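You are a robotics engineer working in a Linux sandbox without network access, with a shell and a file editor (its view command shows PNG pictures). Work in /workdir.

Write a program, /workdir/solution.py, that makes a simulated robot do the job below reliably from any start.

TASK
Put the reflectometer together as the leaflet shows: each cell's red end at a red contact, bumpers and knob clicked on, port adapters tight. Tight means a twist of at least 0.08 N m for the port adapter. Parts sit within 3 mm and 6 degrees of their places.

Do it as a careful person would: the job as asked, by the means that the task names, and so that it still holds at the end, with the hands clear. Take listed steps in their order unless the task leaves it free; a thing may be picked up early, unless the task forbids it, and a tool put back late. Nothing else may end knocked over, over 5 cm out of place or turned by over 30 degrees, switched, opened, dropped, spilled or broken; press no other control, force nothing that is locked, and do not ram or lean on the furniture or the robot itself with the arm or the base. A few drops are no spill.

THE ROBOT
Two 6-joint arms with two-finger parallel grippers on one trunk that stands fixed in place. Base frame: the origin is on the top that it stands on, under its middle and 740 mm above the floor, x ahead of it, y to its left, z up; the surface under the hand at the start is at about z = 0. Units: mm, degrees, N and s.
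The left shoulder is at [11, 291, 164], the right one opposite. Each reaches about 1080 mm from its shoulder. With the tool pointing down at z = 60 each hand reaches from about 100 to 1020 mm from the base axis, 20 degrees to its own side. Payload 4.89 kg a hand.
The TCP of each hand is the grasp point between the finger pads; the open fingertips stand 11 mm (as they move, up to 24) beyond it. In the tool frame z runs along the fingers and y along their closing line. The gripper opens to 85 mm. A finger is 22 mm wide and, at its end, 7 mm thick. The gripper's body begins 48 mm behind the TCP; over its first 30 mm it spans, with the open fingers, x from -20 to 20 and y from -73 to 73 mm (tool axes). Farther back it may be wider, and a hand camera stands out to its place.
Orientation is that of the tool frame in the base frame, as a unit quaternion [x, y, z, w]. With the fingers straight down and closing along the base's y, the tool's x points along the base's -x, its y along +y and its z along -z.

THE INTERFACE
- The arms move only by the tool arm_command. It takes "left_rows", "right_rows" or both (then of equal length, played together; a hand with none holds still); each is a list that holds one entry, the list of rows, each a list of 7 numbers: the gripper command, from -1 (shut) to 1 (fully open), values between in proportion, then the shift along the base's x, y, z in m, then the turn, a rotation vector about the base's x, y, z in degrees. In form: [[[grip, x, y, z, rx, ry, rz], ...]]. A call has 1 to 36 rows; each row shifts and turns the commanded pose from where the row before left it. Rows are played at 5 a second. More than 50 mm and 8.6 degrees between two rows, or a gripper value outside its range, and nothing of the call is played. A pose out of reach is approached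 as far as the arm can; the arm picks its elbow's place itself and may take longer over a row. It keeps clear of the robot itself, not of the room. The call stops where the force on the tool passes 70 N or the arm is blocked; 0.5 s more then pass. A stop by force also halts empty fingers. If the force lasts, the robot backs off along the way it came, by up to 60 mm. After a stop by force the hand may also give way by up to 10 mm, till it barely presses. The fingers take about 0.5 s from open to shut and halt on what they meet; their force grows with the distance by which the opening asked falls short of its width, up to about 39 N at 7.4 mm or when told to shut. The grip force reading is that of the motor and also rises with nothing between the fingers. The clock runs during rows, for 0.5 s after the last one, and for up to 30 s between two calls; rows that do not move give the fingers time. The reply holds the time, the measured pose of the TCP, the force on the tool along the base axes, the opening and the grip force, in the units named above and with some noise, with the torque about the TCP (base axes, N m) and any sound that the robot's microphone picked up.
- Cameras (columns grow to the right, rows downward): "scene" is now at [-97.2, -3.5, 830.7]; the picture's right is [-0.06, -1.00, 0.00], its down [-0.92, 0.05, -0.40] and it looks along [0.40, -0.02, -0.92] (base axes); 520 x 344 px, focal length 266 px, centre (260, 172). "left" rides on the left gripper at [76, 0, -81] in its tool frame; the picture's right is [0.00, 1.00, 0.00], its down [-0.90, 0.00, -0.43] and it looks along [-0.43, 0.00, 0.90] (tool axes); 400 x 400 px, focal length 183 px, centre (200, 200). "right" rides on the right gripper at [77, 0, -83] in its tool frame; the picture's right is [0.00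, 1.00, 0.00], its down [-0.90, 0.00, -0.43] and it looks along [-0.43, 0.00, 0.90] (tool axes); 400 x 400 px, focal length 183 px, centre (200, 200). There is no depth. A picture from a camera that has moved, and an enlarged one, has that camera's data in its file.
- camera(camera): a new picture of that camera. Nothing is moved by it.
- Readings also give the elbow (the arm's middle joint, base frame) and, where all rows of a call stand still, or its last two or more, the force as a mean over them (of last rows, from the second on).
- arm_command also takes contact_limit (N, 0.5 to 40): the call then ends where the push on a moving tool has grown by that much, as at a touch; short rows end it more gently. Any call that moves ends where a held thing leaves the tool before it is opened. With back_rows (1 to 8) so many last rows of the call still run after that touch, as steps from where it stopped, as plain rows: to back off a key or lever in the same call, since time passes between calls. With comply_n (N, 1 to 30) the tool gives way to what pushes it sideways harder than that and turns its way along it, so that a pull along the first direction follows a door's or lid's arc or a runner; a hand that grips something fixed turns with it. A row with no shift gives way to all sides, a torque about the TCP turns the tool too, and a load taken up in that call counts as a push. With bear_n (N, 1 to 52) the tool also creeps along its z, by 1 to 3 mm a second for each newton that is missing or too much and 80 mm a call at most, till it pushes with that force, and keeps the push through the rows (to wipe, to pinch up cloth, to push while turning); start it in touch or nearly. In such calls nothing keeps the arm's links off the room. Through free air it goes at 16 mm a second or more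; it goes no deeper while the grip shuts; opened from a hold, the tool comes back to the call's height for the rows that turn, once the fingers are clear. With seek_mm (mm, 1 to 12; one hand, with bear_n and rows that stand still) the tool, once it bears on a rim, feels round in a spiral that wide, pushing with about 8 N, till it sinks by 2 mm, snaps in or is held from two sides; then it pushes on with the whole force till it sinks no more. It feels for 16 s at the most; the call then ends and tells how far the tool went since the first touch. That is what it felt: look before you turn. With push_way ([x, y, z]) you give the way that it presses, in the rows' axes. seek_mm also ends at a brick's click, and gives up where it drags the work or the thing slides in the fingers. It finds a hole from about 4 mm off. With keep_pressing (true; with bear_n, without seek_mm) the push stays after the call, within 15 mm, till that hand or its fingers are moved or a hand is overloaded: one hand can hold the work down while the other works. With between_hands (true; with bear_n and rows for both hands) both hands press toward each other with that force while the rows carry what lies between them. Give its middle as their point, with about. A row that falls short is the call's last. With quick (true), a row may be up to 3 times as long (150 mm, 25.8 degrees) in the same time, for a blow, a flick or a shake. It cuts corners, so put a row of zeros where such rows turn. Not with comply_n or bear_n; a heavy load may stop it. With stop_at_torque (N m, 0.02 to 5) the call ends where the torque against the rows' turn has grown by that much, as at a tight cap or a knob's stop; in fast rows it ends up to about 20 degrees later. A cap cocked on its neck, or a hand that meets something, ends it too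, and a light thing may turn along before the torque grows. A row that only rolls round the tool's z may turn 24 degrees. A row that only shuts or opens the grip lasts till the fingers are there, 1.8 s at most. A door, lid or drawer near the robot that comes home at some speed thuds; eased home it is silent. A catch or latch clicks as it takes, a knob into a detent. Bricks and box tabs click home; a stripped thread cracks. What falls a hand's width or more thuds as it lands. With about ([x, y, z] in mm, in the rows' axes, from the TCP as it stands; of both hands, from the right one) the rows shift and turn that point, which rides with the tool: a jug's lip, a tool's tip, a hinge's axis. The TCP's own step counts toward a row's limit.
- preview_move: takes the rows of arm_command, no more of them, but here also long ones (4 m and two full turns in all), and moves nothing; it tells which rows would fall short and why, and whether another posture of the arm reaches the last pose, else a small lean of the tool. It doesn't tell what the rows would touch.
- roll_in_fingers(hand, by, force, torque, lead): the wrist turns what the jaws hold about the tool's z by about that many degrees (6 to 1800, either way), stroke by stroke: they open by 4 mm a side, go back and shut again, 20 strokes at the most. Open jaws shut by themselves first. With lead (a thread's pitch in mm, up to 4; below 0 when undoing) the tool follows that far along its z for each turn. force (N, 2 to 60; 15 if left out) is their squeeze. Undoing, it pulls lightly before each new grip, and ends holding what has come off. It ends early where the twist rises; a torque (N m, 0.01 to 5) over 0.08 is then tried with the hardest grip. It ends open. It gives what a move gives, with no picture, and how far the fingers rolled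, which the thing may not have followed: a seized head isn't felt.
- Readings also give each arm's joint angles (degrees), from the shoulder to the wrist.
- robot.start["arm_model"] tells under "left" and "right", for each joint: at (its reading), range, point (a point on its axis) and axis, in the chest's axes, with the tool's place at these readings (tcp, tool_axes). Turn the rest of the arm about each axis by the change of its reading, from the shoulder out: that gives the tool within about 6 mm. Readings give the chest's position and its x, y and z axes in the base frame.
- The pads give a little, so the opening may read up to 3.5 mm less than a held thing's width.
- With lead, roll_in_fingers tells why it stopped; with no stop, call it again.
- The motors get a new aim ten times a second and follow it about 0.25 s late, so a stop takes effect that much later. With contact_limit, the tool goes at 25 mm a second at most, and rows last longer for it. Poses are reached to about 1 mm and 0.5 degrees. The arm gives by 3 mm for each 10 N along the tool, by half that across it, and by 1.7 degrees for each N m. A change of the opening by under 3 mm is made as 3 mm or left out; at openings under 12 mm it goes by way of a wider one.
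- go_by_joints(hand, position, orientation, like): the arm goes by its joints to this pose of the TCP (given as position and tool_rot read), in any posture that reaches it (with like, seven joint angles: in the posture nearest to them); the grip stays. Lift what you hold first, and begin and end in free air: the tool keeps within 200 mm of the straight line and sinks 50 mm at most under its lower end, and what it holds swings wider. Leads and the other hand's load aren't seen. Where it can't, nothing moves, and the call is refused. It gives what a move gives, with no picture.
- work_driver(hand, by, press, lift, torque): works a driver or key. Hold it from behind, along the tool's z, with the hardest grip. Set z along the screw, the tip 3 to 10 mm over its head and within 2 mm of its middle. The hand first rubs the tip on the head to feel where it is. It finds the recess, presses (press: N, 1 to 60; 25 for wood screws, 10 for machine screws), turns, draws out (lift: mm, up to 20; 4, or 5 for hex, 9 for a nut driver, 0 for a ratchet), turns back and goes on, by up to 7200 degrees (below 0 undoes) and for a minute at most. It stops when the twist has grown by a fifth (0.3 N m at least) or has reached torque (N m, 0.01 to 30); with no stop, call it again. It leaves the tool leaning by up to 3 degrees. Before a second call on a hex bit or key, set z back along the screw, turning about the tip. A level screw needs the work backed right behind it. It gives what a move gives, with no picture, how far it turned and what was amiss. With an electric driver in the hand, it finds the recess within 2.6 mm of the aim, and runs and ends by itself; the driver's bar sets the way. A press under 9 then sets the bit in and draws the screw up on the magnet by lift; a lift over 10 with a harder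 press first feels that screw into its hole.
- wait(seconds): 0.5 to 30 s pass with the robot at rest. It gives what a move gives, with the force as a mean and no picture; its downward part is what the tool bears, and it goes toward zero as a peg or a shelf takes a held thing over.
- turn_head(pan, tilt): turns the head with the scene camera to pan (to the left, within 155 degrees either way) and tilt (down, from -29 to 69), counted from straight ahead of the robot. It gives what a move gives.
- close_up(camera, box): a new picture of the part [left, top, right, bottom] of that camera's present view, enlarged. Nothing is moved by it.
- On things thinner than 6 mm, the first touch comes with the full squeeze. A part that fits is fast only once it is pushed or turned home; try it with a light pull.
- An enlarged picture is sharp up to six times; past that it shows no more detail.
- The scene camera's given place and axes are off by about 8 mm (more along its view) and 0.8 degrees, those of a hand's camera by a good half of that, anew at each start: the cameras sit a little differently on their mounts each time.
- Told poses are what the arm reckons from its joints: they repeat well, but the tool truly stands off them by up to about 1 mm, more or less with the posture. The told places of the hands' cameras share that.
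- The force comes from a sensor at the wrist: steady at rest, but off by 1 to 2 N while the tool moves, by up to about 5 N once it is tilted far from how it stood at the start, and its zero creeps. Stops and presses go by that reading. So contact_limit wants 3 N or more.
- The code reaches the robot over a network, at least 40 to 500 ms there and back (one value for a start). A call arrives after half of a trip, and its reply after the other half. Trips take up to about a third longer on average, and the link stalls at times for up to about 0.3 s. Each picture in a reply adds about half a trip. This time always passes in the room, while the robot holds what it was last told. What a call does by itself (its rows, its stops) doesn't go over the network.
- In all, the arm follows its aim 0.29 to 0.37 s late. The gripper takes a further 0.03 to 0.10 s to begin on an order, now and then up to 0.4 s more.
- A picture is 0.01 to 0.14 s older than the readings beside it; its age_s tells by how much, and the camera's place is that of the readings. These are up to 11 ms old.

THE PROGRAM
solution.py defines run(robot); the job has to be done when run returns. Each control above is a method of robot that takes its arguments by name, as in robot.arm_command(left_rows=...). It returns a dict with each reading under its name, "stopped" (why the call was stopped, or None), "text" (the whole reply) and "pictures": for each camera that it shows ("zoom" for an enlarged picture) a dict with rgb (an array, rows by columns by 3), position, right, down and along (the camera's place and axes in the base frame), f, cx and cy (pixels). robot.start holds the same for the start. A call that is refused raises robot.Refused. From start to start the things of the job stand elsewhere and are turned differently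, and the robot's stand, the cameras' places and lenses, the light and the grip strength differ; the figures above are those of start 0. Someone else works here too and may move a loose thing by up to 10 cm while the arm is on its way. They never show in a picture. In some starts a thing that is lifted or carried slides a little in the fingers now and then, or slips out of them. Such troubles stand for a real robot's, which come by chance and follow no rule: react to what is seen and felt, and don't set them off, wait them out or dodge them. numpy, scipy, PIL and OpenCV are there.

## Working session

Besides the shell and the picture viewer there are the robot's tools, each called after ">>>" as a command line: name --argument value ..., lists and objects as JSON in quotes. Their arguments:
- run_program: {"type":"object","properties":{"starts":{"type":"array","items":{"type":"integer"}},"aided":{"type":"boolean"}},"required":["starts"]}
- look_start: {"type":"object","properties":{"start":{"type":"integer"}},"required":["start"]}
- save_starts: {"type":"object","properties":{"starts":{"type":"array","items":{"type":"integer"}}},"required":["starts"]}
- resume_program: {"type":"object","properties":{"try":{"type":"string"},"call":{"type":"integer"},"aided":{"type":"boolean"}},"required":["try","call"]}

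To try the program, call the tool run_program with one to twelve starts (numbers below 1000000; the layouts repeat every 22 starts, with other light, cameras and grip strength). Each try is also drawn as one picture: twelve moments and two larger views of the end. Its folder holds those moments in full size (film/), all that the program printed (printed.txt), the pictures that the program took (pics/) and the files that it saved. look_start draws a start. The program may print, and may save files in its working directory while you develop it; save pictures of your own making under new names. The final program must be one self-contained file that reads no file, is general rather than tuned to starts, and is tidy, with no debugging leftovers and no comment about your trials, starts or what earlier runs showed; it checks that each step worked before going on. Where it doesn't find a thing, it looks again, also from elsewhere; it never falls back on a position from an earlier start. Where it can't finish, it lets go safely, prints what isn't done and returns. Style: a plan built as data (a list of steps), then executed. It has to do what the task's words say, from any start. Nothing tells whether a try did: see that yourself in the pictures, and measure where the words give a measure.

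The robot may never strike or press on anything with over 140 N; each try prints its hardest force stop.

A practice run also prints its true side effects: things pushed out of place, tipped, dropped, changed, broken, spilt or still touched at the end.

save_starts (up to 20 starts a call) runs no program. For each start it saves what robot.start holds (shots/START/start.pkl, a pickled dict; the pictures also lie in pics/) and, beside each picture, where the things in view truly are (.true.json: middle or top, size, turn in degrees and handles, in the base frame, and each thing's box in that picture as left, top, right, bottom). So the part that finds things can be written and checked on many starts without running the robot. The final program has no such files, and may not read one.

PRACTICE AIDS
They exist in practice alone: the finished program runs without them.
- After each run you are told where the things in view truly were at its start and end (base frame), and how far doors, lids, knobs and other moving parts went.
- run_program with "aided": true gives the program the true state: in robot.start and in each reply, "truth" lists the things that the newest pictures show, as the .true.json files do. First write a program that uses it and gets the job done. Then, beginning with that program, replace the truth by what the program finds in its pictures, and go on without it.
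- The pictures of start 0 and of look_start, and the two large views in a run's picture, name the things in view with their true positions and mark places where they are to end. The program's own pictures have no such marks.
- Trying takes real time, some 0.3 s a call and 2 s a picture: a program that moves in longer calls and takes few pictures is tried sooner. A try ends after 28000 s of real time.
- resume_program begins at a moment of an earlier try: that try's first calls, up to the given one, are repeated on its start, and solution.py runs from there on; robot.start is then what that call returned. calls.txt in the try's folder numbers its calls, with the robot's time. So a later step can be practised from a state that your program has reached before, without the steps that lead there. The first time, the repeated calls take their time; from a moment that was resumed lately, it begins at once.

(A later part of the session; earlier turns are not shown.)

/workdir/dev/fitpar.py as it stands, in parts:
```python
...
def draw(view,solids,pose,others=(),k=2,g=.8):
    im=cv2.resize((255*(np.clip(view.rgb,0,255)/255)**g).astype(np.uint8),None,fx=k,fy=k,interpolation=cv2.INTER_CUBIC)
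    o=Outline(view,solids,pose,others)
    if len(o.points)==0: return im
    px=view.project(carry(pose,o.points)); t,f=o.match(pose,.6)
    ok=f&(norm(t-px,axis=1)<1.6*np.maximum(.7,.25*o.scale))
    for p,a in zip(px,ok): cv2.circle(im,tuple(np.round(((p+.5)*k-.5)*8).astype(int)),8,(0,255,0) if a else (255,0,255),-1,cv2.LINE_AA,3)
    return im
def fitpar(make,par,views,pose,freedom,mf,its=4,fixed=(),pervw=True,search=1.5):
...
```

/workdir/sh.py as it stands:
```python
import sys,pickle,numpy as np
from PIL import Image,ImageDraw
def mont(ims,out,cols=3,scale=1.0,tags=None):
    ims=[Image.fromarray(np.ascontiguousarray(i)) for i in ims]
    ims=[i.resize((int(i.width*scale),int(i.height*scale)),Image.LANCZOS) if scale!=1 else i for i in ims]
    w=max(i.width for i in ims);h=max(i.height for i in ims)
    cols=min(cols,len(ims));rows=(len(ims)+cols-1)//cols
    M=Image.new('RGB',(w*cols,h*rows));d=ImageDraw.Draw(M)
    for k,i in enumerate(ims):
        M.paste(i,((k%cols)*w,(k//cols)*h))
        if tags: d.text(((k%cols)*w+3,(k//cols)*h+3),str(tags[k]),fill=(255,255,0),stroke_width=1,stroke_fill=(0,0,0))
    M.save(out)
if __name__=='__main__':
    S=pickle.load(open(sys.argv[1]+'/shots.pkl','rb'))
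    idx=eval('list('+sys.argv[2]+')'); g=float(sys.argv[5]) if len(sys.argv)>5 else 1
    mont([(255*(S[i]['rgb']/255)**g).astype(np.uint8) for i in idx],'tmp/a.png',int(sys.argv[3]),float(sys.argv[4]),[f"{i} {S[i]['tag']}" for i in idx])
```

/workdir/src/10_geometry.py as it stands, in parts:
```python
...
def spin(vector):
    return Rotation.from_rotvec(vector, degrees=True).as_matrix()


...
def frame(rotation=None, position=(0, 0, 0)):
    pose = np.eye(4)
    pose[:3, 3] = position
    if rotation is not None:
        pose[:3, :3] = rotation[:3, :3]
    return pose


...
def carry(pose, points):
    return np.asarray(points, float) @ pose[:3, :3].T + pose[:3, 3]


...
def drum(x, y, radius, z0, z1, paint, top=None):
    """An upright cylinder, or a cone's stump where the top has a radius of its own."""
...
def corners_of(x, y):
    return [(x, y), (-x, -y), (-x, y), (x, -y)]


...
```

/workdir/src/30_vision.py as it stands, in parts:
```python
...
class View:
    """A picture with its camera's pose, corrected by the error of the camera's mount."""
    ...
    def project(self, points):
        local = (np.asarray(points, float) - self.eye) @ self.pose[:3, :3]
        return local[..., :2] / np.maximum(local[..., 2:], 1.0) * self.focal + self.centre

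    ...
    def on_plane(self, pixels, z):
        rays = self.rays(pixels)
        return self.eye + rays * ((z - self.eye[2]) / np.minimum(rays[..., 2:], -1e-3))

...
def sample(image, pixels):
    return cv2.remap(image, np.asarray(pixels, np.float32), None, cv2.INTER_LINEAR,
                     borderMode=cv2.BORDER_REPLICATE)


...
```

>>> run_program --starts '[1,24,26,5,6,29,8,31]' --aided true

```text
start 1: the program ran to its end; ended at 12 s after 17 calls; force stops 0; side effects: none; picture: runs/007_start1/film.png
truly, at the start (base frame, mm): back shell middle [169.0, 114.0, 22.0], turned -3.0 degrees; banded cell middle [263.0, -12.0, 9.0], turned 108.0 degrees; banded cell middle [279.0, -128.0, 15.0], turned -87.0 degrees; banded cell middle [188.0, -188.0, 9.0], turned 78.0 degrees; laser module middle [116.0, -17.0, 9.0], turned 28.0 degrees; detector module middle [148.0, -268.0, 9.0], turned -7.0 degrees; keypad board middle [446.0, 401.0, 29.0], turned -84.0 degrees; display module middle [395.0, -25.0, 6.0], turned 124.0 degrees; green key cap middle [442.0, -185.0, 10.0], turned -171.0 degrees; yellow key cap middle [411.0, -274.0, 10.0], turned -47.0 degrees; blue key cap middle [474.0, -79.0, 10.0], turned 164.0 degrees; red key cap middle [578.0, -232.0, 10.0], turned 119.0 degrees; front shell middle [224.0, 436.0, 14.0], turned -67.0 degrees; jog knob middle [518.0, -344.0, 7.0], turned 68.0 degrees; port adapter middle [476.0, -3.0, 10.0], turned -172.0 degrees; port adapter middle [349.0, -223.0, 10.0], turned -117.0 degrees
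truly, at the end (base frame, mm): back shell middle [169.0, 114.0, 22.0], turned -3.0 degrees; banded cell middle [263.0, -12.0, 9.0], turned 108.0 degrees; banded cell middle [279.0, -128.0, 15.0], turned -87.0 degrees; banded cell middle [188.0, -188.0, 9.0], turned 78.0 degrees; laser module middle [116.0, -17.0, 9.0], turned 28.0 degrees; detector module middle [148.0, -268.0, 9.0], turned -7.0 degrees; keypad board middle [446.0, 401.0, 29.0], turned -84.0 degrees; display module middle [395.0, -25.0, 6.0], turned 124.0 degrees; green key cap middle [442.0, -185.0, 10.0], turned -171.0 degrees; yellow key cap middle [411.0, -274.0, 10.0], turned -47.0 degrees; blue key cap middle [474.0, -79.0, 10.0], turned 164.0 degrees; red key cap middle [578.0, -232.0, 10.0], turned 119.0 degrees; front shell middle [224.0, 436.0, 14.0], turned -67.0 degrees; jog knob middle [518.0, -344.0, 7.0], turned 68.0 degrees; port adapter middle [476.0, -3.0, 10.0], turned -172.0 degrees; corner bumper middle [437.0, 286.0, 8.0], turned 6.0 degrees

start 24: the program ran to its end; ended at 12 s after 17 calls; force stops 0; side effects: none; picture: runs/007_start24/film.png
truly, at the start (base frame, mm): back shell middle [263.0, 20.0, 22.0], turned -80.0 degrees; banded cell middle [284.0, -128.0, 9.0], turned -93.0 degrees; banded cell middle [175.0, -140.0, 9.0], turned 136.0 degrees; banded cell middle [299.0, -331.0, 9.0], turned 151.0 degrees; laser module middle [474.0, -372.0, 9.0], turned 102.0 degrees; detector module middle [328.0, -439.0, 9.0], turned 158.0 degrees; keypad board middle [503.0, 325.0, 29.0], turned -145.0 degrees; display module middle [370.0, -183.0, 6.0], turned 93.0 degrees; green key cap middle [394.0, -301.0, 10.0], turned 94.0 degrees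; yellow key cap middle [453.0, -145.0, 10.0], turned 46.0 degrees; red key cap middle [463.0, -305.0, 10.0], turned -137.0 degrees; front shell middle [221.0, 282.0, 14.0], turned 1.0 degrees; jog knob middle [449.0, -255.0, 7.0], turned 106.0 degrees; port adapter middle [454.0, -193.0, 10.0], turned -93.0 degrees; port adapter middle [357.0, -352.0, 10.0], turned -116.0 degrees; corner bumper middle [395.0, 140.0, 8.0], turned -92.0 degrees
truly, at the end (base frame, mm): back shell middle [263.0, 20.0, 22.0], turned -80.0 degrees; banded cell middle [284.0, -128.0, 9.0], turned -93.0 degrees; banded cell middle [175.0, -140.0, 9.0], turned 136.0 degrees; banded cell middle [299.0, -331.0, 9.0], turned 151.0 degrees; laser module middle [474.0, -372.0, 9.0], turned 102.0 degrees; detector module middle [328.0, -439.0, 9.0], turned 158.0 degrees; keypad board middle [503.0, 325.0, 29.0], turned -145.0 degrees; display module middle [370.0, -183.0, 6.0], turned 93.0 degrees; yellow key cap middle [453.0, -145.0, 10.0], turned 46.0 degrees; blue key cap middle [318.0, -490.0, 10.0], turned 54.0 degrees; red key cap middle [463.0, -305.0, 10.0], turned -137.0 degrees; front shell middle [221.0, 282.0, 14.0], turned 1.0 degrees; jog knob middle [449.0, -255.0, 7.0], turned 106.0 degrees; port adapter middle [454.0, -193.0, 10.0], turned -93.0 degrees; port adapter middle [357.0, -352.0, 10.0], turned -116.0 degrees; corner bumper middle [395.0, 140.0, 8.0], turned -92.0 degrees

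start 26: the program ran to its end; ended at 12 s after 17 calls; force stops 0; side effects: none; picture: runs/007_start26/film.png
truly, at the start (base frame, mm): back shell middle [214.0, 96.0, 22.0], turned 178.0 degrees; banded cell middle [200.0, -37.0, 15.0], turned -56.0 degrees; banded cell middle [222.0, -69.0, 15.0], turned -56.0 degrees; banded cell middle [141.0, -179.0, 9.0], turned 29.0 degrees; laser module middle [159.0, -263.0, 9.0], turned -79.0 degrees; detector module middle [373.0, -211.0, 9.0], turned -59.0 degrees; keypad board middle [502.0, 394.0, 29.0], turned 90.0 degrees; display module middle [344.0, -50.0, 6.0], turned -93.0 degrees; green key cap middle [551.0, -268.0, 10.0], turned 32.0 degrees; yellow key cap middle [317.0, -284.0, 10.0], turned 178.0 degrees; blue key cap middle [380.0, 161.0, 10.0], turned -65.0 degrees; red key cap middle [537.0, -201.0, 10.0], turned 146.0 degrees; front shell middle [265.0, 360.0, 14.0], turned 4.0 degrees; jog knob middle [366.0, -129.0, 7.0], turned 114.0 degrees; port adapter middle [280.0, -177.0, 10.0], turned -120.0 degrees; port adapter middle [480.0, -283.0, 10.0], turned -144.0 degrees
truly, at the end (base frame, mm): back shell middle [214.0, 96.0, 22.0], turned 178.0 degrees; banded cell middle [200.0, -37.0, 15.0], turned -56.0 degrees; banded cell middle [222.0, -69.0, 15.0], turned -56.0 degrees; banded cell middle [141.0, -179.0, 9.0], turned 29.0 degrees; laser module middle [159.0, -263.0, 9.0], turned -79.0 degrees; detector module middle [373.0, -211.0, 9.0], turned -59.0 degrees; keypad board middle [502.0, 394.0, 29.0], turned 90.0 degrees; display module middle [344.0, -50.0, 6.0], turned -93.0 degrees; green key cap middle [551.0, -268.0, 10.0], turned 32.0 degrees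; yellow key cap middle [317.0, -284.0, 10.0], turned 178.0 degrees; red key cap middle [537.0, -201.0, 10.0], turned 146.0 degrees; front shell middle [265.0, 360.0, 14.0], turned 4.0 degrees; jog knob middle [366.0, -129.0, 7.0], turned 114.0 degrees; port adapter middle [280.0, -177.0, 10.0], turned -120.0 degrees; port adapter middle [480.0, -283.0, 10.0], turned -144.0 degrees; corner bumper middle [385.0, 220.0, 8.0], turned 127.0 degrees

start 5: the program ran to its end; ended at 19 s after 17 calls; force stops 0; side effects: none; picture: runs/007_start5/film.png
truly, at the start (base frame, mm): back shell middle [310.0, 22.0, 22.0], turned -91.0 degrees; banded cell middle [246.0, -160.0, 15.0], turned -94.0 degrees; banded cell middle [361.0, -144.0, 9.0], turned -175.0 degrees; banded cell middle [240.0, -236.0, 15.0], turned -94.0 degrees; laser module middle [379.0, -345.0, 9.0], turned 63.0 degrees; detector module middle [292.0, -367.0, 9.0], turned -162.0 degrees; keypad board middle [490.0, 354.0, 25.0], turned -157.0 degrees; display module middle [159.0, 5.0, 6.0], turned 16.0 degrees; green key cap middle [477.0, -110.0, 10.0], turned -101.0 degrees; blue key cap middle [407.0, 95.0, 10.0], turned -80.0 degrees; front shell middle [248.0, 340.0, 14.0], turned -127.0 degrees; port adapter middle [440.0, -225.0, 10.0], turned -83.0 degrees; port adapter middle [458.0, -275.0, 10.0], turned -61.0 degrees; corner bumper middle [414.0, 177.0, 8.0], turned 92.0 degrees; corner bumper middle [451.0, 71.0, 8.0], turned -101.0 degrees; corner bumper middle [472.0, 28.0, 8.0], turned -6.0 degrees
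truly, at the end (base frame, mm): back shell middle [310.0, 22.0, 22.0], turned -91.0 degrees; banded cell middle [246.0, -160.0, 15.0], turned -94.0 degrees; banded cell middle [361.0, -144.0, 9.0], turned -175.0 degrees; banded cell middle [240.0, -236.0, 15.0], turned -94.0 degrees; laser module middle [379.0, -345.0, 9.0], turned 63.0 degrees; detector module middle [292.0, -367.0, 9.0], turned -162.0 degrees; keypad board middle [490.0, 354.0, 25.0], turned -157.0 degrees; display module middle [159.0, 5.0, 6.0], turned 16.0 degrees; green key cap middle [477.0, -110.0, 10.0], turned -101.0 degrees; blue key cap middle [407.0, 95.0, 10.0], turned -80.0 degrees; front shell middle [248.0, 340.0, 14.0], turned -127.0 degrees; jog knob middle [254.0, -430.0, 7.0], turned 68.0 degrees; port adapter middle [440.0, -225.0, 10.0], turned -83.0 degrees; port adapter middle [458.0, -275.0, 10.0], turned -61.0 degrees; corner bumper middle [414.0, 177.0, 8.0], turned 92.0 degrees; corner bumper middle [451.0, 71.0, 8.0], turned -101.0 degrees

start 6: the program ran to its end; ended at 15 s after 17 calls; force stops 0; side effects: none; picture: runs/007_start6/film.png
truly, at the start (base frame, mm): back shell middle [295.0, -80.0, 22.0], turned -90.0 degrees; banded cell middle [160.0, -168.0, 9.0], turned -171.0 degrees; banded cell middle [366.0, -291.0, 9.0], turned -175.0 degrees; laser module middle [461.0, -241.0, 9.0], turned 156.0 degrees; keypad board middle [361.0, 193.0, 29.0], turned -79.0 degrees; display module middle [550.0, -383.0, 6.0], turned -76.0 degrees; yellow key cap middle [403.0, -326.0, 10.0], turned -86.0 degrees; red key cap middle [72.0, -215.0, 10.0], turned 129.0 degrees; front shell middle [87.0, 188.0, 14.0], turned -131.0 degrees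; jog knob middle [403.0, -424.0, 7.0], turned 43.0 degrees; port adapter middle [384.0, -270.0, 10.0], turned -94.0 degrees; port adapter middle [311.0, -435.0, 10.0], turned 164.0 degrees; corner bumper middle [399.0, 15.0, 8.0], turned -175.0 degrees; corner bumper middle [443.0, -33.0, 8.0], turned -17.0 degrees; corner bumper middle [401.0, -148.0, 8.0], turned 132.0 degrees; corner bumper middle [402.0, -214.0, 8.0], turned -52.0 degrees
truly, at the end (base frame, mm): back shell middle [295.0, -80.0, 22.0], turned -90.0 degrees; banded cell middle [160.0, -168.0, 9.0], turned -171.0 degrees; banded cell middle [366.0, -291.0, 9.0], turned -175.0 degrees; banded cell middle [182.0, -428.0, 9.0], turned -163.0 degrees; laser module middle [461.0, -241.0, 9.0], turned 156.0 degrees; detector module middle [297.0, -557.0, 9.0], turned 30.0 degrees; keypad board middle [361.0, 193.0, 29.0], turned -79.0 degrees; display module middle [550.0, -383.0, 6.0], turned -76.0 degrees; green key cap middle [182.0, -95.0, 10.0], turned 165.0 degrees; yellow key cap middle [403.0, -326.0, 10.0], turned -86.0 degrees; blue key cap middle [173.0, -493.0, 10.0], turned 3.0 degrees; front shell middle [87.0, 188.0, 14.0], turned -131.0 degrees; jog knob middle [403.0, -424.0, 7.0], turned 43.0 degrees; port adapter middle [311.0, -435.0, 10.0], turned 164.0 degrees; corner bumper middle [399.0, 15.0, 8.0], turned -175.0 degrees; corner bumper middle [443.0, -33.0, 8.0], turned -17.0 degrees

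start 29: the program ran to its end; ended at 17 s after 17 calls; force stops 0; side effects: none; picture: runs/007_start29/film.png
truly, at the start (base frame, mm): back shell middle [309.0, 26.0, 22.0], turned -92.0 degrees; banded cell middle [59.0, -123.0, 9.0], turned -171.0 degrees; banded cell middle [319.0, -180.0, 15.0], turned -91.0 degrees; banded cell middle [98.0, -216.0, 9.0], turned 97.0 degrees; laser module middle [447.0, -400.0, 9.0], turned 164.0 degrees; detector module middle [238.0, -301.0, 9.0], turned -33.0 degrees; keypad board middle [528.0, 319.0, 29.0], turned 37.0 degrees; display module middle [123.0, 18.0, 6.0], turned -35.0 degrees; green key cap middle [535.0, -315.0, 10.0], turned 105.0 degrees; blue key cap middle [460.0, -118.0, 10.0], turned 117.0 degrees; front shell middle [195.0, 300.0, 14.0], turned 87.0 degrees; jog knob middle [504.0, -384.0, 7.0], turned 89.0 degrees; port adapter middle [406.0, -112.0, 10.0], turned 180.0 degrees; port adapter middle [458.0, -234.0, 10.0], turned -46.0 degrees; corner bumper middle [325.0, 191.0, 8.0], turned -89.0 degrees; corner bumper middle [415.0, 88.0, 8.0], turned -100.0 degrees
truly, at the end (base frame, mm): back shell middle [309.0, 26.0, 22.0], turned -92.0 degrees; banded cell middle [319.0, -180.0, 15.0], turned -91.0 degrees; banded cell middle [98.0, -216.0, 9.0], turned 97.0 degrees; laser module middle [447.0, -400.0, 9.0], turned 164.0 degrees; detector module middle [238.0, -301.0, 9.0], turned -33.0 degrees; keypad board middle [528.0, 319.0, 29.0], turned 37.0 degrees; display module middle [123.0, 18.0, 6.0], turned -35.0 degrees; green key cap middle [535.0, -315.0, 10.0], turned 105.0 degrees; yellow key cap middle [183.0, -419.0, 10.0], turned -171.0 degrees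; blue key cap middle [460.0, -118.0, 10.0], turned 117.0 degrees; front shell middle [195.0, 300.0, 14.0], turned 87.0 degrees; jog knob middle [504.0, -384.0, 7.0], turned 89.0 degrees; port adapter middle [406.0, -112.0, 10.0], turned 180.0 degrees; port adapter middle [458.0, -234.0, 10.0], turned -46.0 degrees; corner bumper middle [325.0, 191.0, 8.0], turned -89.0 degrees; corner bumper middle [415.0, 88.0, 8.0], turned -100.0 degrees

start 8: the program ran to its end; ended at 17 s after 17 calls; force stops 0; side effects: none; picture: runs/007_start8/film.png
truly, at the start (base frame, mm): back shell middle [284.0, -61.0, 22.0], turned -88.0 degrees; banded cell middle [97.0, -215.0, 9.0], turned -114.0 degrees; banded cell middle [271.0, -232.0, 15.0], turned -117.0 degrees; banded cell middle [280.0, -331.0, 15.0], turned -90.0 degrees; laser module middle [502.0, -408.0, 9.0], turned 165.0 degrees; detector module middle [407.0, -293.0, 9.0], turned 94.0 degrees; keypad board middle [437.0, 23.0, 29.0], turned 93.0 degrees; display module middle [108.0, -76.0, 6.0], turned -81.0 degrees; yellow key cap middle [367.0, -400.0, 10.0], turned 110.0 degrees; front shell middle [141.0, 208.0, 14.0], turned 26.0 degrees; jog knob middle [410.0, -532.0, 7.0], turned 114.0 degrees; port adapter middle [403.0, -341.0, 10.0], turned -134.0 degrees; port adapter middle [435.0, -230.0, 10.0], turned 149.0 degrees; corner bumper middle [403.0, -137.0, 8.0], turned -107.0 degrees; corner bumper middle [389.0, -248.0, 8.0], turned -88.0 degrees; leaflet middle [604.0, -110.0, 133.0], turned -90.0 degrees
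truly, at the end (base frame, mm): back shell middle [284.0, -61.0, 22.0], turned -88.0 degrees; banded cell middle [97.0, -215.0, 9.0], turned -114.0 degrees; banded cell middle [271.0, -232.0, 15.0], turned -117.0 degrees; banded cell middle [280.0, -331.0, 15.0], turned -90.0 degrees; laser module middle [502.0, -408.0, 9.0], turned 165.0 degrees; detector module middle [407.0, -293.0, 9.0], turned 94.0 degrees; keypad board middle [437.0, 23.0, 29.0], turned 93.0 degrees; display module middle [108.0, -76.0, 6.0], turned -81.0 degrees; yellow key cap middle [367.0, -400.0, 10.0], turned 110.0 degrees; blue key cap middle [77.0, -288.0, 10.0], turned -162.0 degrees; front shell middle [141.0, 208.0, 14.0], turned 26.0 degrees; jog knob middle [410.0, -532.0, 7.0], turned 114.0 degrees; port adapter middle [403.0, -341.0, 10.0], turned -134.0 degrees; port adapter middle [435.0, -230.0, 10.0], turned 149.0 degrees; corner bumper middle [397.0, 2.0, 8.0], turned 15.0 degrees; corner bumper middle [403.0, -137.0, 8.0], turned -107.0 degrees

start 31: the program ran to its end; ended at 11 s after 17 calls; force stops 0; side effects: none; picture: runs/007_start31/film.png
truly, at the start (base frame, mm): back shell middle [244.0, -89.0, 22.0], turned -176.0 degrees; banded cell middle [243.0, -271.0, 15.0], turned -83.0 degrees; banded cell middle [350.0, -303.0, 9.0], turned 116.0 degrees; banded cell middle [248.0, -444.0, 9.0], turned -95.0 degrees; laser module middle [337.0, -379.0, 9.0], turned 12.0 degrees; detector module middle [334.0, -460.0, 9.0], turned -113.0 degrees; keypad board middle [483.0, 226.0, 26.0], turned -30.0 degrees; display module middle [505.0, -420.0, 6.0], turned -100.0 degrees; green key cap middle [323.0, -248.0, 10.0], turned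 -18.0 degrees; yellow key cap middle [488.0, -512.0, 10.0], turned 28.0 degrees; front shell middle [233.0, 236.0, 14.0], turned 129.0 degrees; jog knob middle [397.0, -431.0, 7.0], turned -144.0 degrees; port adapter middle [473.0, -231.0, 10.0], turned -4.0 degrees; port adapter middle [469.0, -291.0, 10.0], turned 30.0 degrees; corner bumper middle [442.0, 77.0, 8.0], turned -40.0 degrees; corner bumper middle [342.0, 46.0, 8.0], turned 28.0 degrees
truly, at the end (base frame, mm): back shell middle [244.0, -89.0, 22.0], turned -176.0 degrees; banded cell middle [243.0, -271.0, 15.0], turned -83.0 degrees; banded cell middle [350.0, -303.0, 9.0], turned 116.0 degrees; banded cell middle [248.0, -444.0, 9.0], turned -95.0 degrees; laser module middle [337.0, -379.0, 9.0], turned 12.0 degrees; detector module middle [334.0, -460.0, 9.0], turned -113.0 degrees; keypad board middle [483.0, 226.0, 26.0], turned -30.0 degrees; display module middle [505.0, -420.0, 6.0], turned -100.0 degrees; front shell middle [233.0, 236.0, 14.0], turned 129.0 degrees; jog knob middle [397.0, -431.0, 7.0], turned -144.0 degrees; port adapter middle [473.0, -231.0, 10.0], turned -4.0 degrees; port adapter middle [469.0, -291.0, 10.0], turned 30.0 degrees; corner bumper middle [442.0, 77.0, 8.0], turned -40.0 degrees; corner bumper middle [342.0, 46.0, 8.0], turned 28.0 degrees; corner bumper middle [412.0, -189.0, 8.0], turned -88.0 degrees; corner bumper middle [420.0, -121.0, 8.0], turned 130.0 degrees
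```

```bash
cd /workdir; ls -ld --time-style=full-iso runs/*/shots.pkl | cut -c30-
```

```text
0811 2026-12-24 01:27:26.611436002 +0000 runs/004_start0/shots.pkl
7792 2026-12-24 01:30:56.443426579 +0000 runs/005_start0/shots.pkl
2418 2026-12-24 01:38:59.559404882 +0000 runs/006_start0/shots.pkl
0272 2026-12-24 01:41:27.103398256 +0000 runs/007_start1/shots.pkl
0284 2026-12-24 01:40:59.719399486 +0000 runs/007_start24/shots.pkl
0272 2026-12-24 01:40:59.647399489 +0000 runs/007_start26/shots.pkl
0285 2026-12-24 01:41:04.159399287 +0000 runs/007_start29/shots.pkl
0312 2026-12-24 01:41:25.895398311 +0000 runs/007_start31/shots.pkl
0285 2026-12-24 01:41:05.567399224 +0000 runs/007_start5/shots.pkl
0284 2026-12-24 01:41:29.355398155 +0000 runs/007_start6/shots.pkl
8897 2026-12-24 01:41:32.075398033 +0000 runs/007_start8/shots.pkl
```

```bash
cd /workdir; cat > tmp/t3.py <<'E'
exec(open('dev/fitpar.py').read())
import glob
def mosaic(S):
    full=S[0];k=4;H,W=full['rgb'].shape[:2];out=cv2.resize(full['rgb'],None,fx=k,fy=k,interpolation=cv2.INTER_CUBIC)
    for t in S[1:13]:
        s=full['f']*k/t['f'];A=np.array([[s,0,full['cx']*k-.5-s*(t['cx']-.5)],[0,s,full['cy']*k-.5-s*(t['cy']-.5)]])
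        cv2.warpAffine(t['rgb'],A,(W*k,H*k),out,borderMode=cv2.BORDER_TRANSPARENT)
    return dict(full,rgb=out,f=full['f']*k,cx=full['cx']*k,cy=full['cy']*k)
def rect(v,pose,z,w,h,s):
    x,y=np.meshgrid((np.arange(int(2*w*s))+.5)/s-w,h-(np.arange(int(2*h*s))+.5)/s)
    return sample(v.rgb,v.project(carry(pose,np.stack([x,y,0*x+z],-1)))).clip(0,255).astype(np.uint8)
if __name__=='__main__':
  ims=[];ms=[]
  for s in (1,24,26,5,6,29,8,31):
    S=pickle.load(open(f'runs/007_start{s}/shots.pkl','rb'));m=mosaic(S);v=View(m,np.eye(4))
    T={}
    for p in S:
        for t in p['truth']: T[(t['name'],tuple(t['centre']))]=t
    print(s,len(T),round(S[0]['f']),[(t['name'],t['centre'],t['size'],t['yaw']) for t in T.values() if not any(w in t['name'] for w in('cell','module','cap','shell','knob','adapter','bumper','keypad')) or 'tray' in t['name']])
    g={t['name']:t for t in T.values()}
    ims.append(np.vstack([rect(v,at(*g[n]['centre'][:2],0,g[n]['yaw']),z,100,58,1.9) for n,z in(('back shell',10),('keypad board',18))]))
    ms.append(m['rgb'][300:1180,250:1850])
  mont(ims,'tmp/a.png',4);mont([ms[6],ms[3]],'tmp/b.png',1,.9)
E
python3 tmp/t3.py
```

```text
1 16 219 []
24 17 240 []
26 16 263 []
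5 18 237 []
6 17 267 []
29 18 237 []
8 19 234 []
31 17 229 []
```

View /workdir/tmp/a.png

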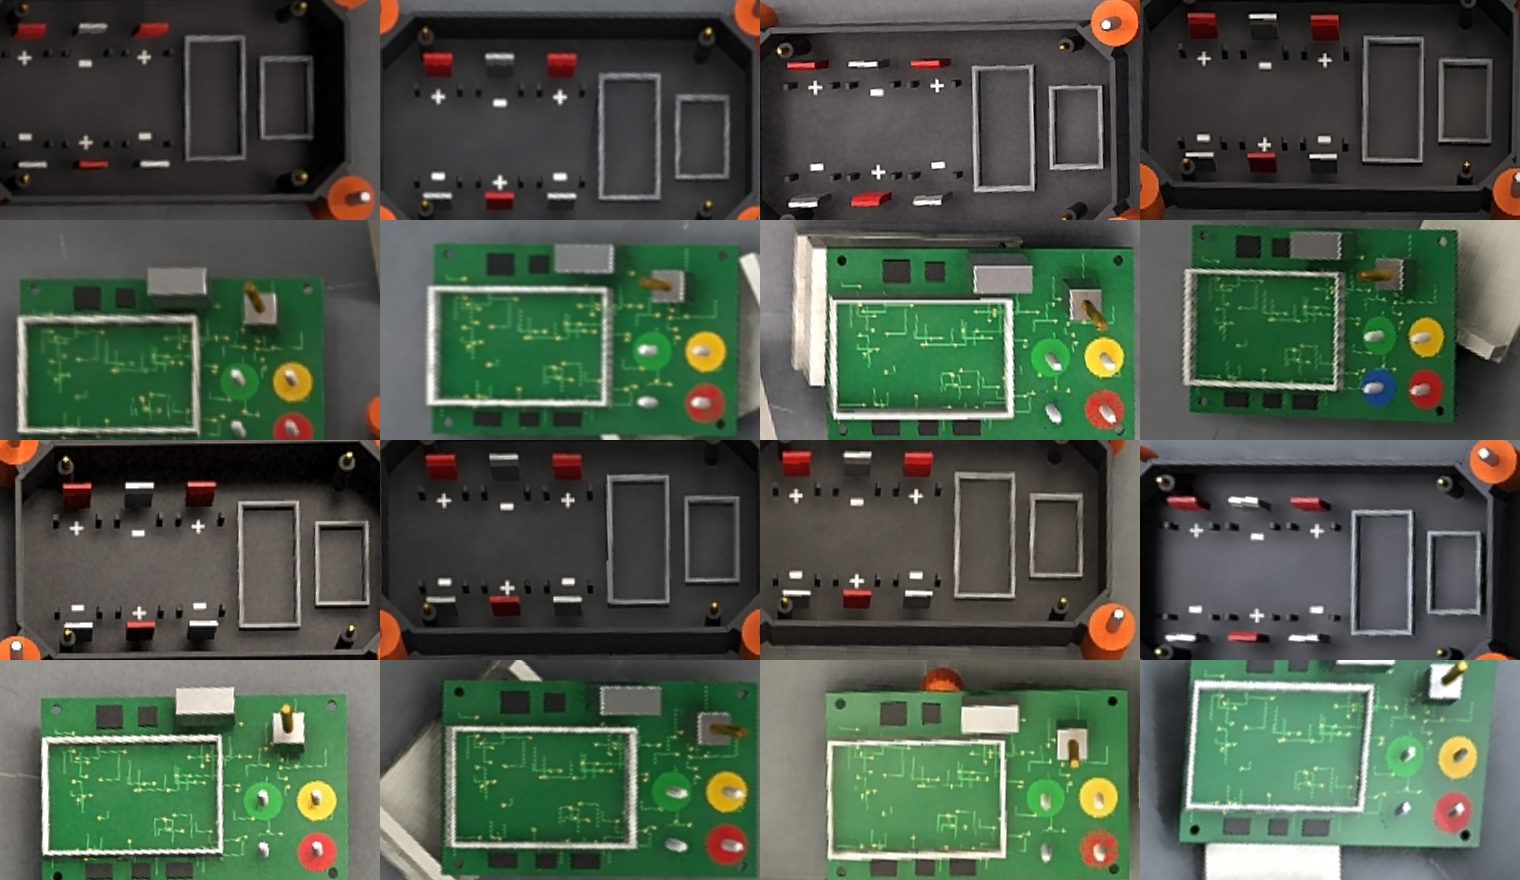

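View /workdir/tmp/b.png

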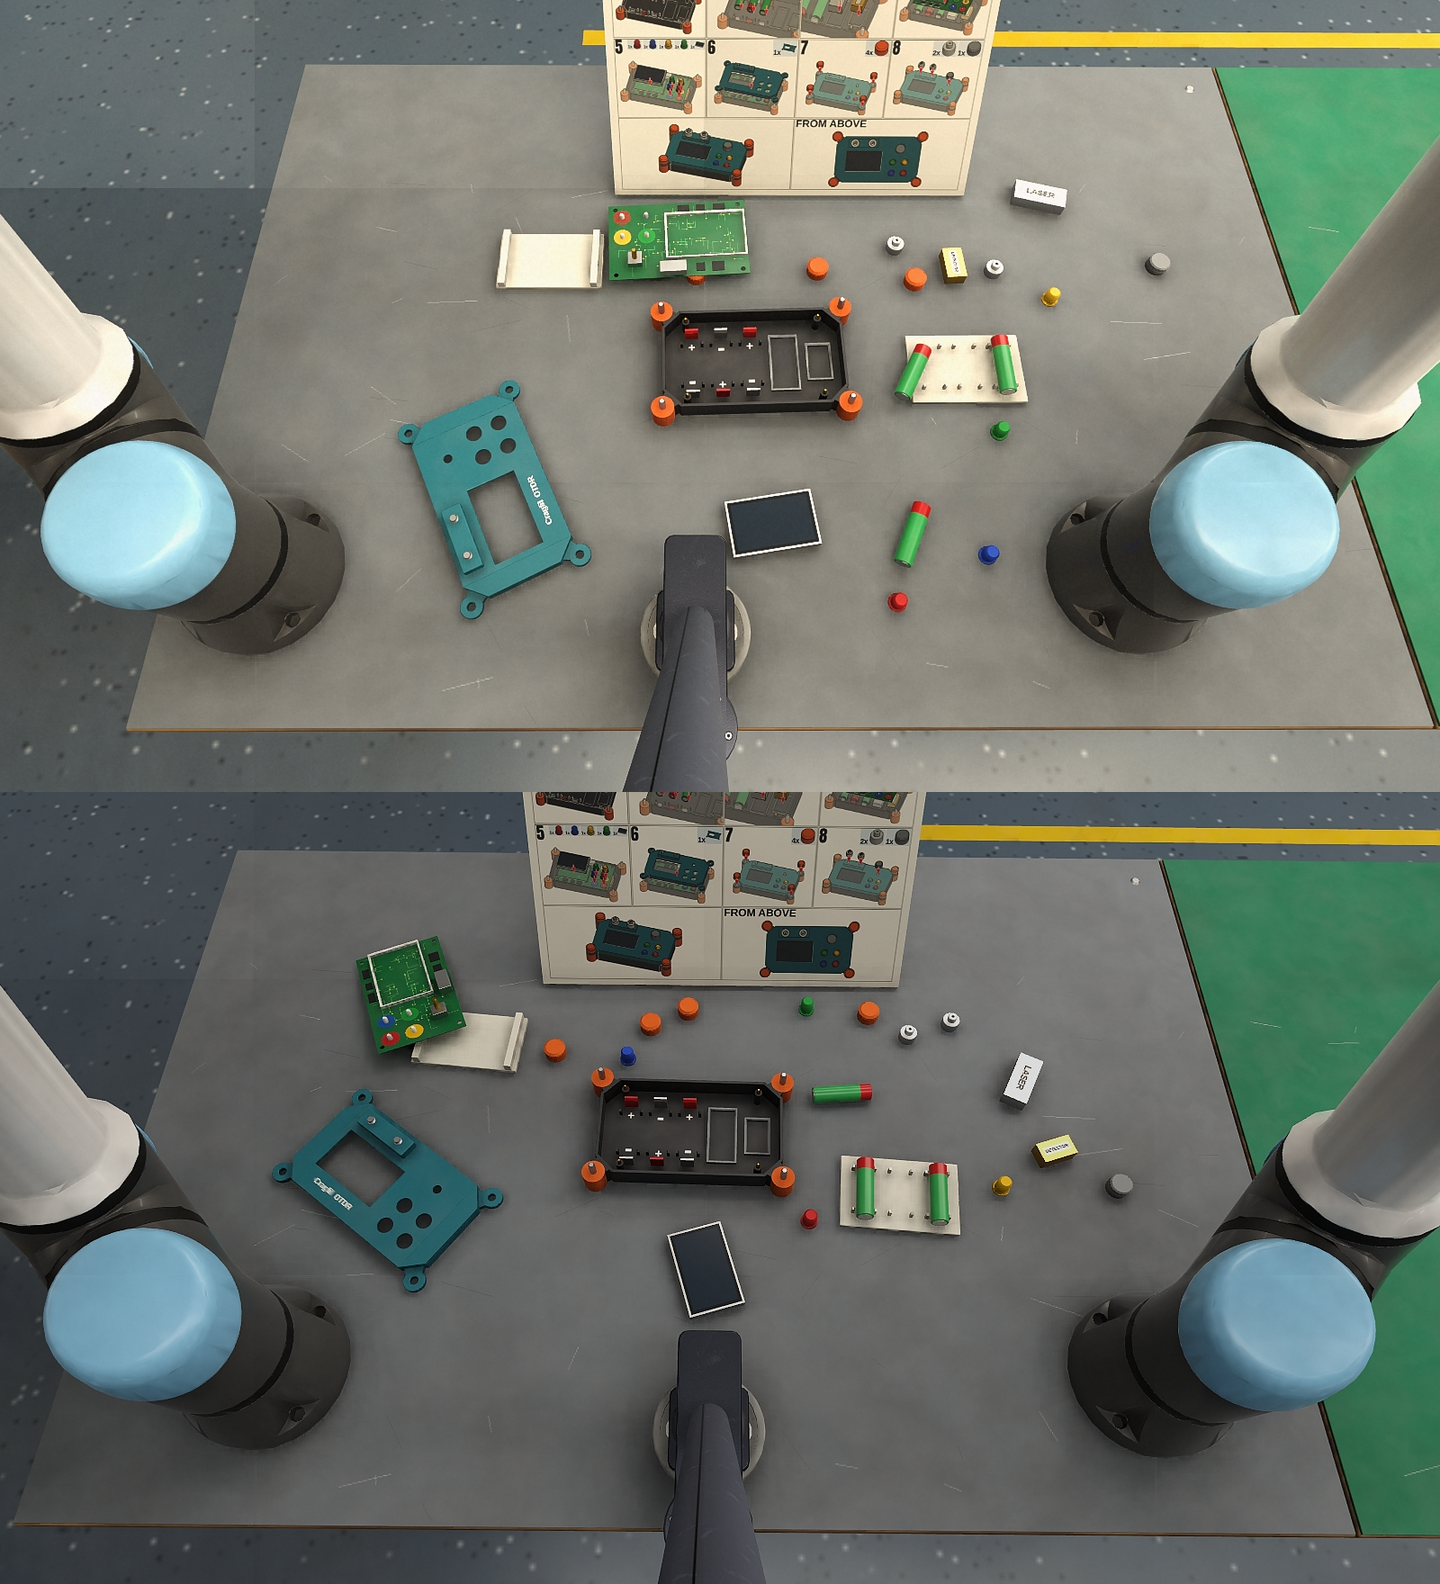

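```bash
cd /workdir; cat > tmp/t2.py <<'E'
__name__='x'
exec(open('tmp/t3.py').read())
from types import SimpleNamespace as NS
S=pickle.load(open('runs/005_start0/shots.pkl','rb'));MM=pickle.load(open('tmp/mount0.pkl','rb'))
ims=[]
def go(f,par,V,pose,reach=4,swing=0,show=1,search=1.5,fixed=(),others=()):
    make=lambda p:f(NS(**p))
    r=fit(V,make(par),pose,reach=reach,swing=swing)
    par,pose,_=fitpar(make,par,V,r.pose,FLAT,(0,)*6,6,search=search,fixed=fixed)
    v=V[show];im=draw(v,make(par),pose,k=1)
    if im.shape[0]>400:
        c=v.project(pose[:3,3]).astype(int); im=im[c[1]-100:c[1]+100,c[0]-100:c[0]+100]; im=cv2.resize(im,(400,400))
    ims.append(im)
Vs=lambda *i:[View(S[k],MM['right']) for k in i]
go(lambda p:[drum(0,0,p.r,0,p.f,'red'),drum(0,0,p.r1,p.f,p.h1,'red'),drum(0,0,p.r1,p.h1,p.h,'red',p.r2)],dict(r=9,f=2,r1=7,h1=12,h=19,r2=5.8),Vs(33,34,35),at(386,-190))
go(lambda p:[drum(0,0,p.r,0,p.f,'steel'),drum(0,0,p.r1,p.f,p.h,'steel'),drum(0,0,p.r2,p.h,p.h+.05,'hole')],dict(r=10,f=12,r1=5,h=19,r2=2),Vs(36,37,38),at(393,-104))
go(lambda p:[drum(0,0,p.r,0,p.f,'orange'),drum(0,0,p.r,p.f,p.h,'orange',p.r2)],dict(r=12,f=14,h=16,r2=9.7),Vs(39,40,41),at(364,-54))
go(lambda p:[drum(0,0,p.r,0,p.f,'grey'),drum(0,0,p.r,p.f,p.h,'grey',p.r2)],dict(r=11.8,f=12.5,h=14.5,r2=10.3),Vs(42,43),at(232,-379),show=0,fixed=('h',))
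go(lambda p:[box(0,0,p.a,p.b,0,p.h,'brass'),box(0,0,p.c,p.d,p.h,p.h+.05,'white')],dict(a=22,b=38,h=17,c=9,d=30),Vs(27,28,29),at(293,-299,0,-69))
go(lambda p:[box(0,0,p.a,p.b,0,p.h,'steel'),box(0,0,p.c,p.d,p.h,p.h+.05,'glass')],dict(a=88,b=56,h=11,c=84,d=52),Vs(30,31,32),at(435,-333,0,48))
LY=frame(spin([-90,0,0]),(0,-32.5,9))
def tray(p): return [box(0,0,p.a,p.b,0,p.h,'tray')]+[box(x+a,b,p.w,p.w,p.h,p.t,'tray') for x in (-p.p,0,p.p) for a,b in corners_of(p.x,p.y)]
go(tray,dict(a=126,b=82,h=6,w=3,t=16,p=38,x=11.5,y=24),Vs(24,26),at(305,-185,0,-83),reach=6,search=3,show=0)
go(lambda p:[drum(0,0,p.r,0,p.f,'green'),drum(0,0,p.r2,p.f,p.h,'red')],dict(r=9,r2=9,f=52,h=65),Vs(24,26),at(305,-185,6,-83)@LY)
S8=pickle.load(open('runs/007_start8/shots.pkl','rb'));v=View(mosaic(S8),np.eye(4),[.93,1,1.12])
for px in ((494,287),(602,288),(499,230),(603,230),(507,287),(615,195),(966,197)):
    print(px,v.on_plane(np.array(px)/.9+[250,300],10 if px[1]>200 else 0))
a,b=v.on_plane(np.array([615,195])/.9+[250,300],0),v.on_plane(np.array([966,197])/.9+[250,300],0)
for z in (150,180,210): print(z,v.on_plane(np.array([603,0])/.9+[250,300],z),v.on_plane(np.array([999,0])/.9+[250,300],z))
mont(ims,'tmp/a.png',4)
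E
python3 tmp/t2.py | sed 's/mount.*//'
```

```text
support 0.76 373 pose [ 385.57 -189.55    0.  ] 0.42 0.0 
r=9.05, f=1.13, r1=6.94, h1=15.76, h=18.23, r2=5.28
support 0.8 164 pose [ 392.57 -103.42    0.  ] 11.87 0.0 
r=9.44, f=10.61, r1=5.11, h=16.69, r2=1.27
support 0.87 316 pose [363.42 -53.55   0.  ] 6.26 0.0 
r=12.05, f=11.89, h=15.43?, r2=9.49
support 0.36 142 pose [ 231.52 -378.71    0.  ] -3.43 0.0 
r=11.61, f=12.09?, r2=10.24
support 0.98 223 pose [ 292.56 -298.61    0.  ] -69.25 0.0 
a=22.20, b=38.23, h=15.52, c=9.16, d=30.12
support 0.98 330 pose [ 434.83 -332.91    0.  ] 47.78 0.0 
a=88.24, b=56.43, h=9.59, c=83.78, d=51.80
support 0.34 418 pose [ 303.9  -184.34    0.  ] -82.97 0.0 
a=125.71?, b=79.12?, h=5.07?, w=2.81, t=14.11?, p=38.17, x=11.38, y=24.09
support 0.68 185 pose [ 272.51 -188.96   15.  ] -82.96 90.0 
r=8.87, r2=8.91, f=50.81, h=62.92
(494, 287) [385.26 244.15  10.  ]
(602, 288) [383.96 122.31  10.  ]
(499, 230) [462.01 246.95  10.  ]
(603, 230) [462.01 125.55  10.  ]
(507, 287) [385.26 229.5   10.  ]
(615, 195) [519.25 115.4    0.  ]
(966, 197) [ 516.3  -308.13    0.  ]
150 [678.1  121.57 150.  ] [ 678.1  -326.04  150.  ]
180 [644.24 116.23 180.  ] [ 644.24 -311.73  180.  ]
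210 [610.38 110.9  210.  ] [ 610.38 -297.43  210.  ]
```

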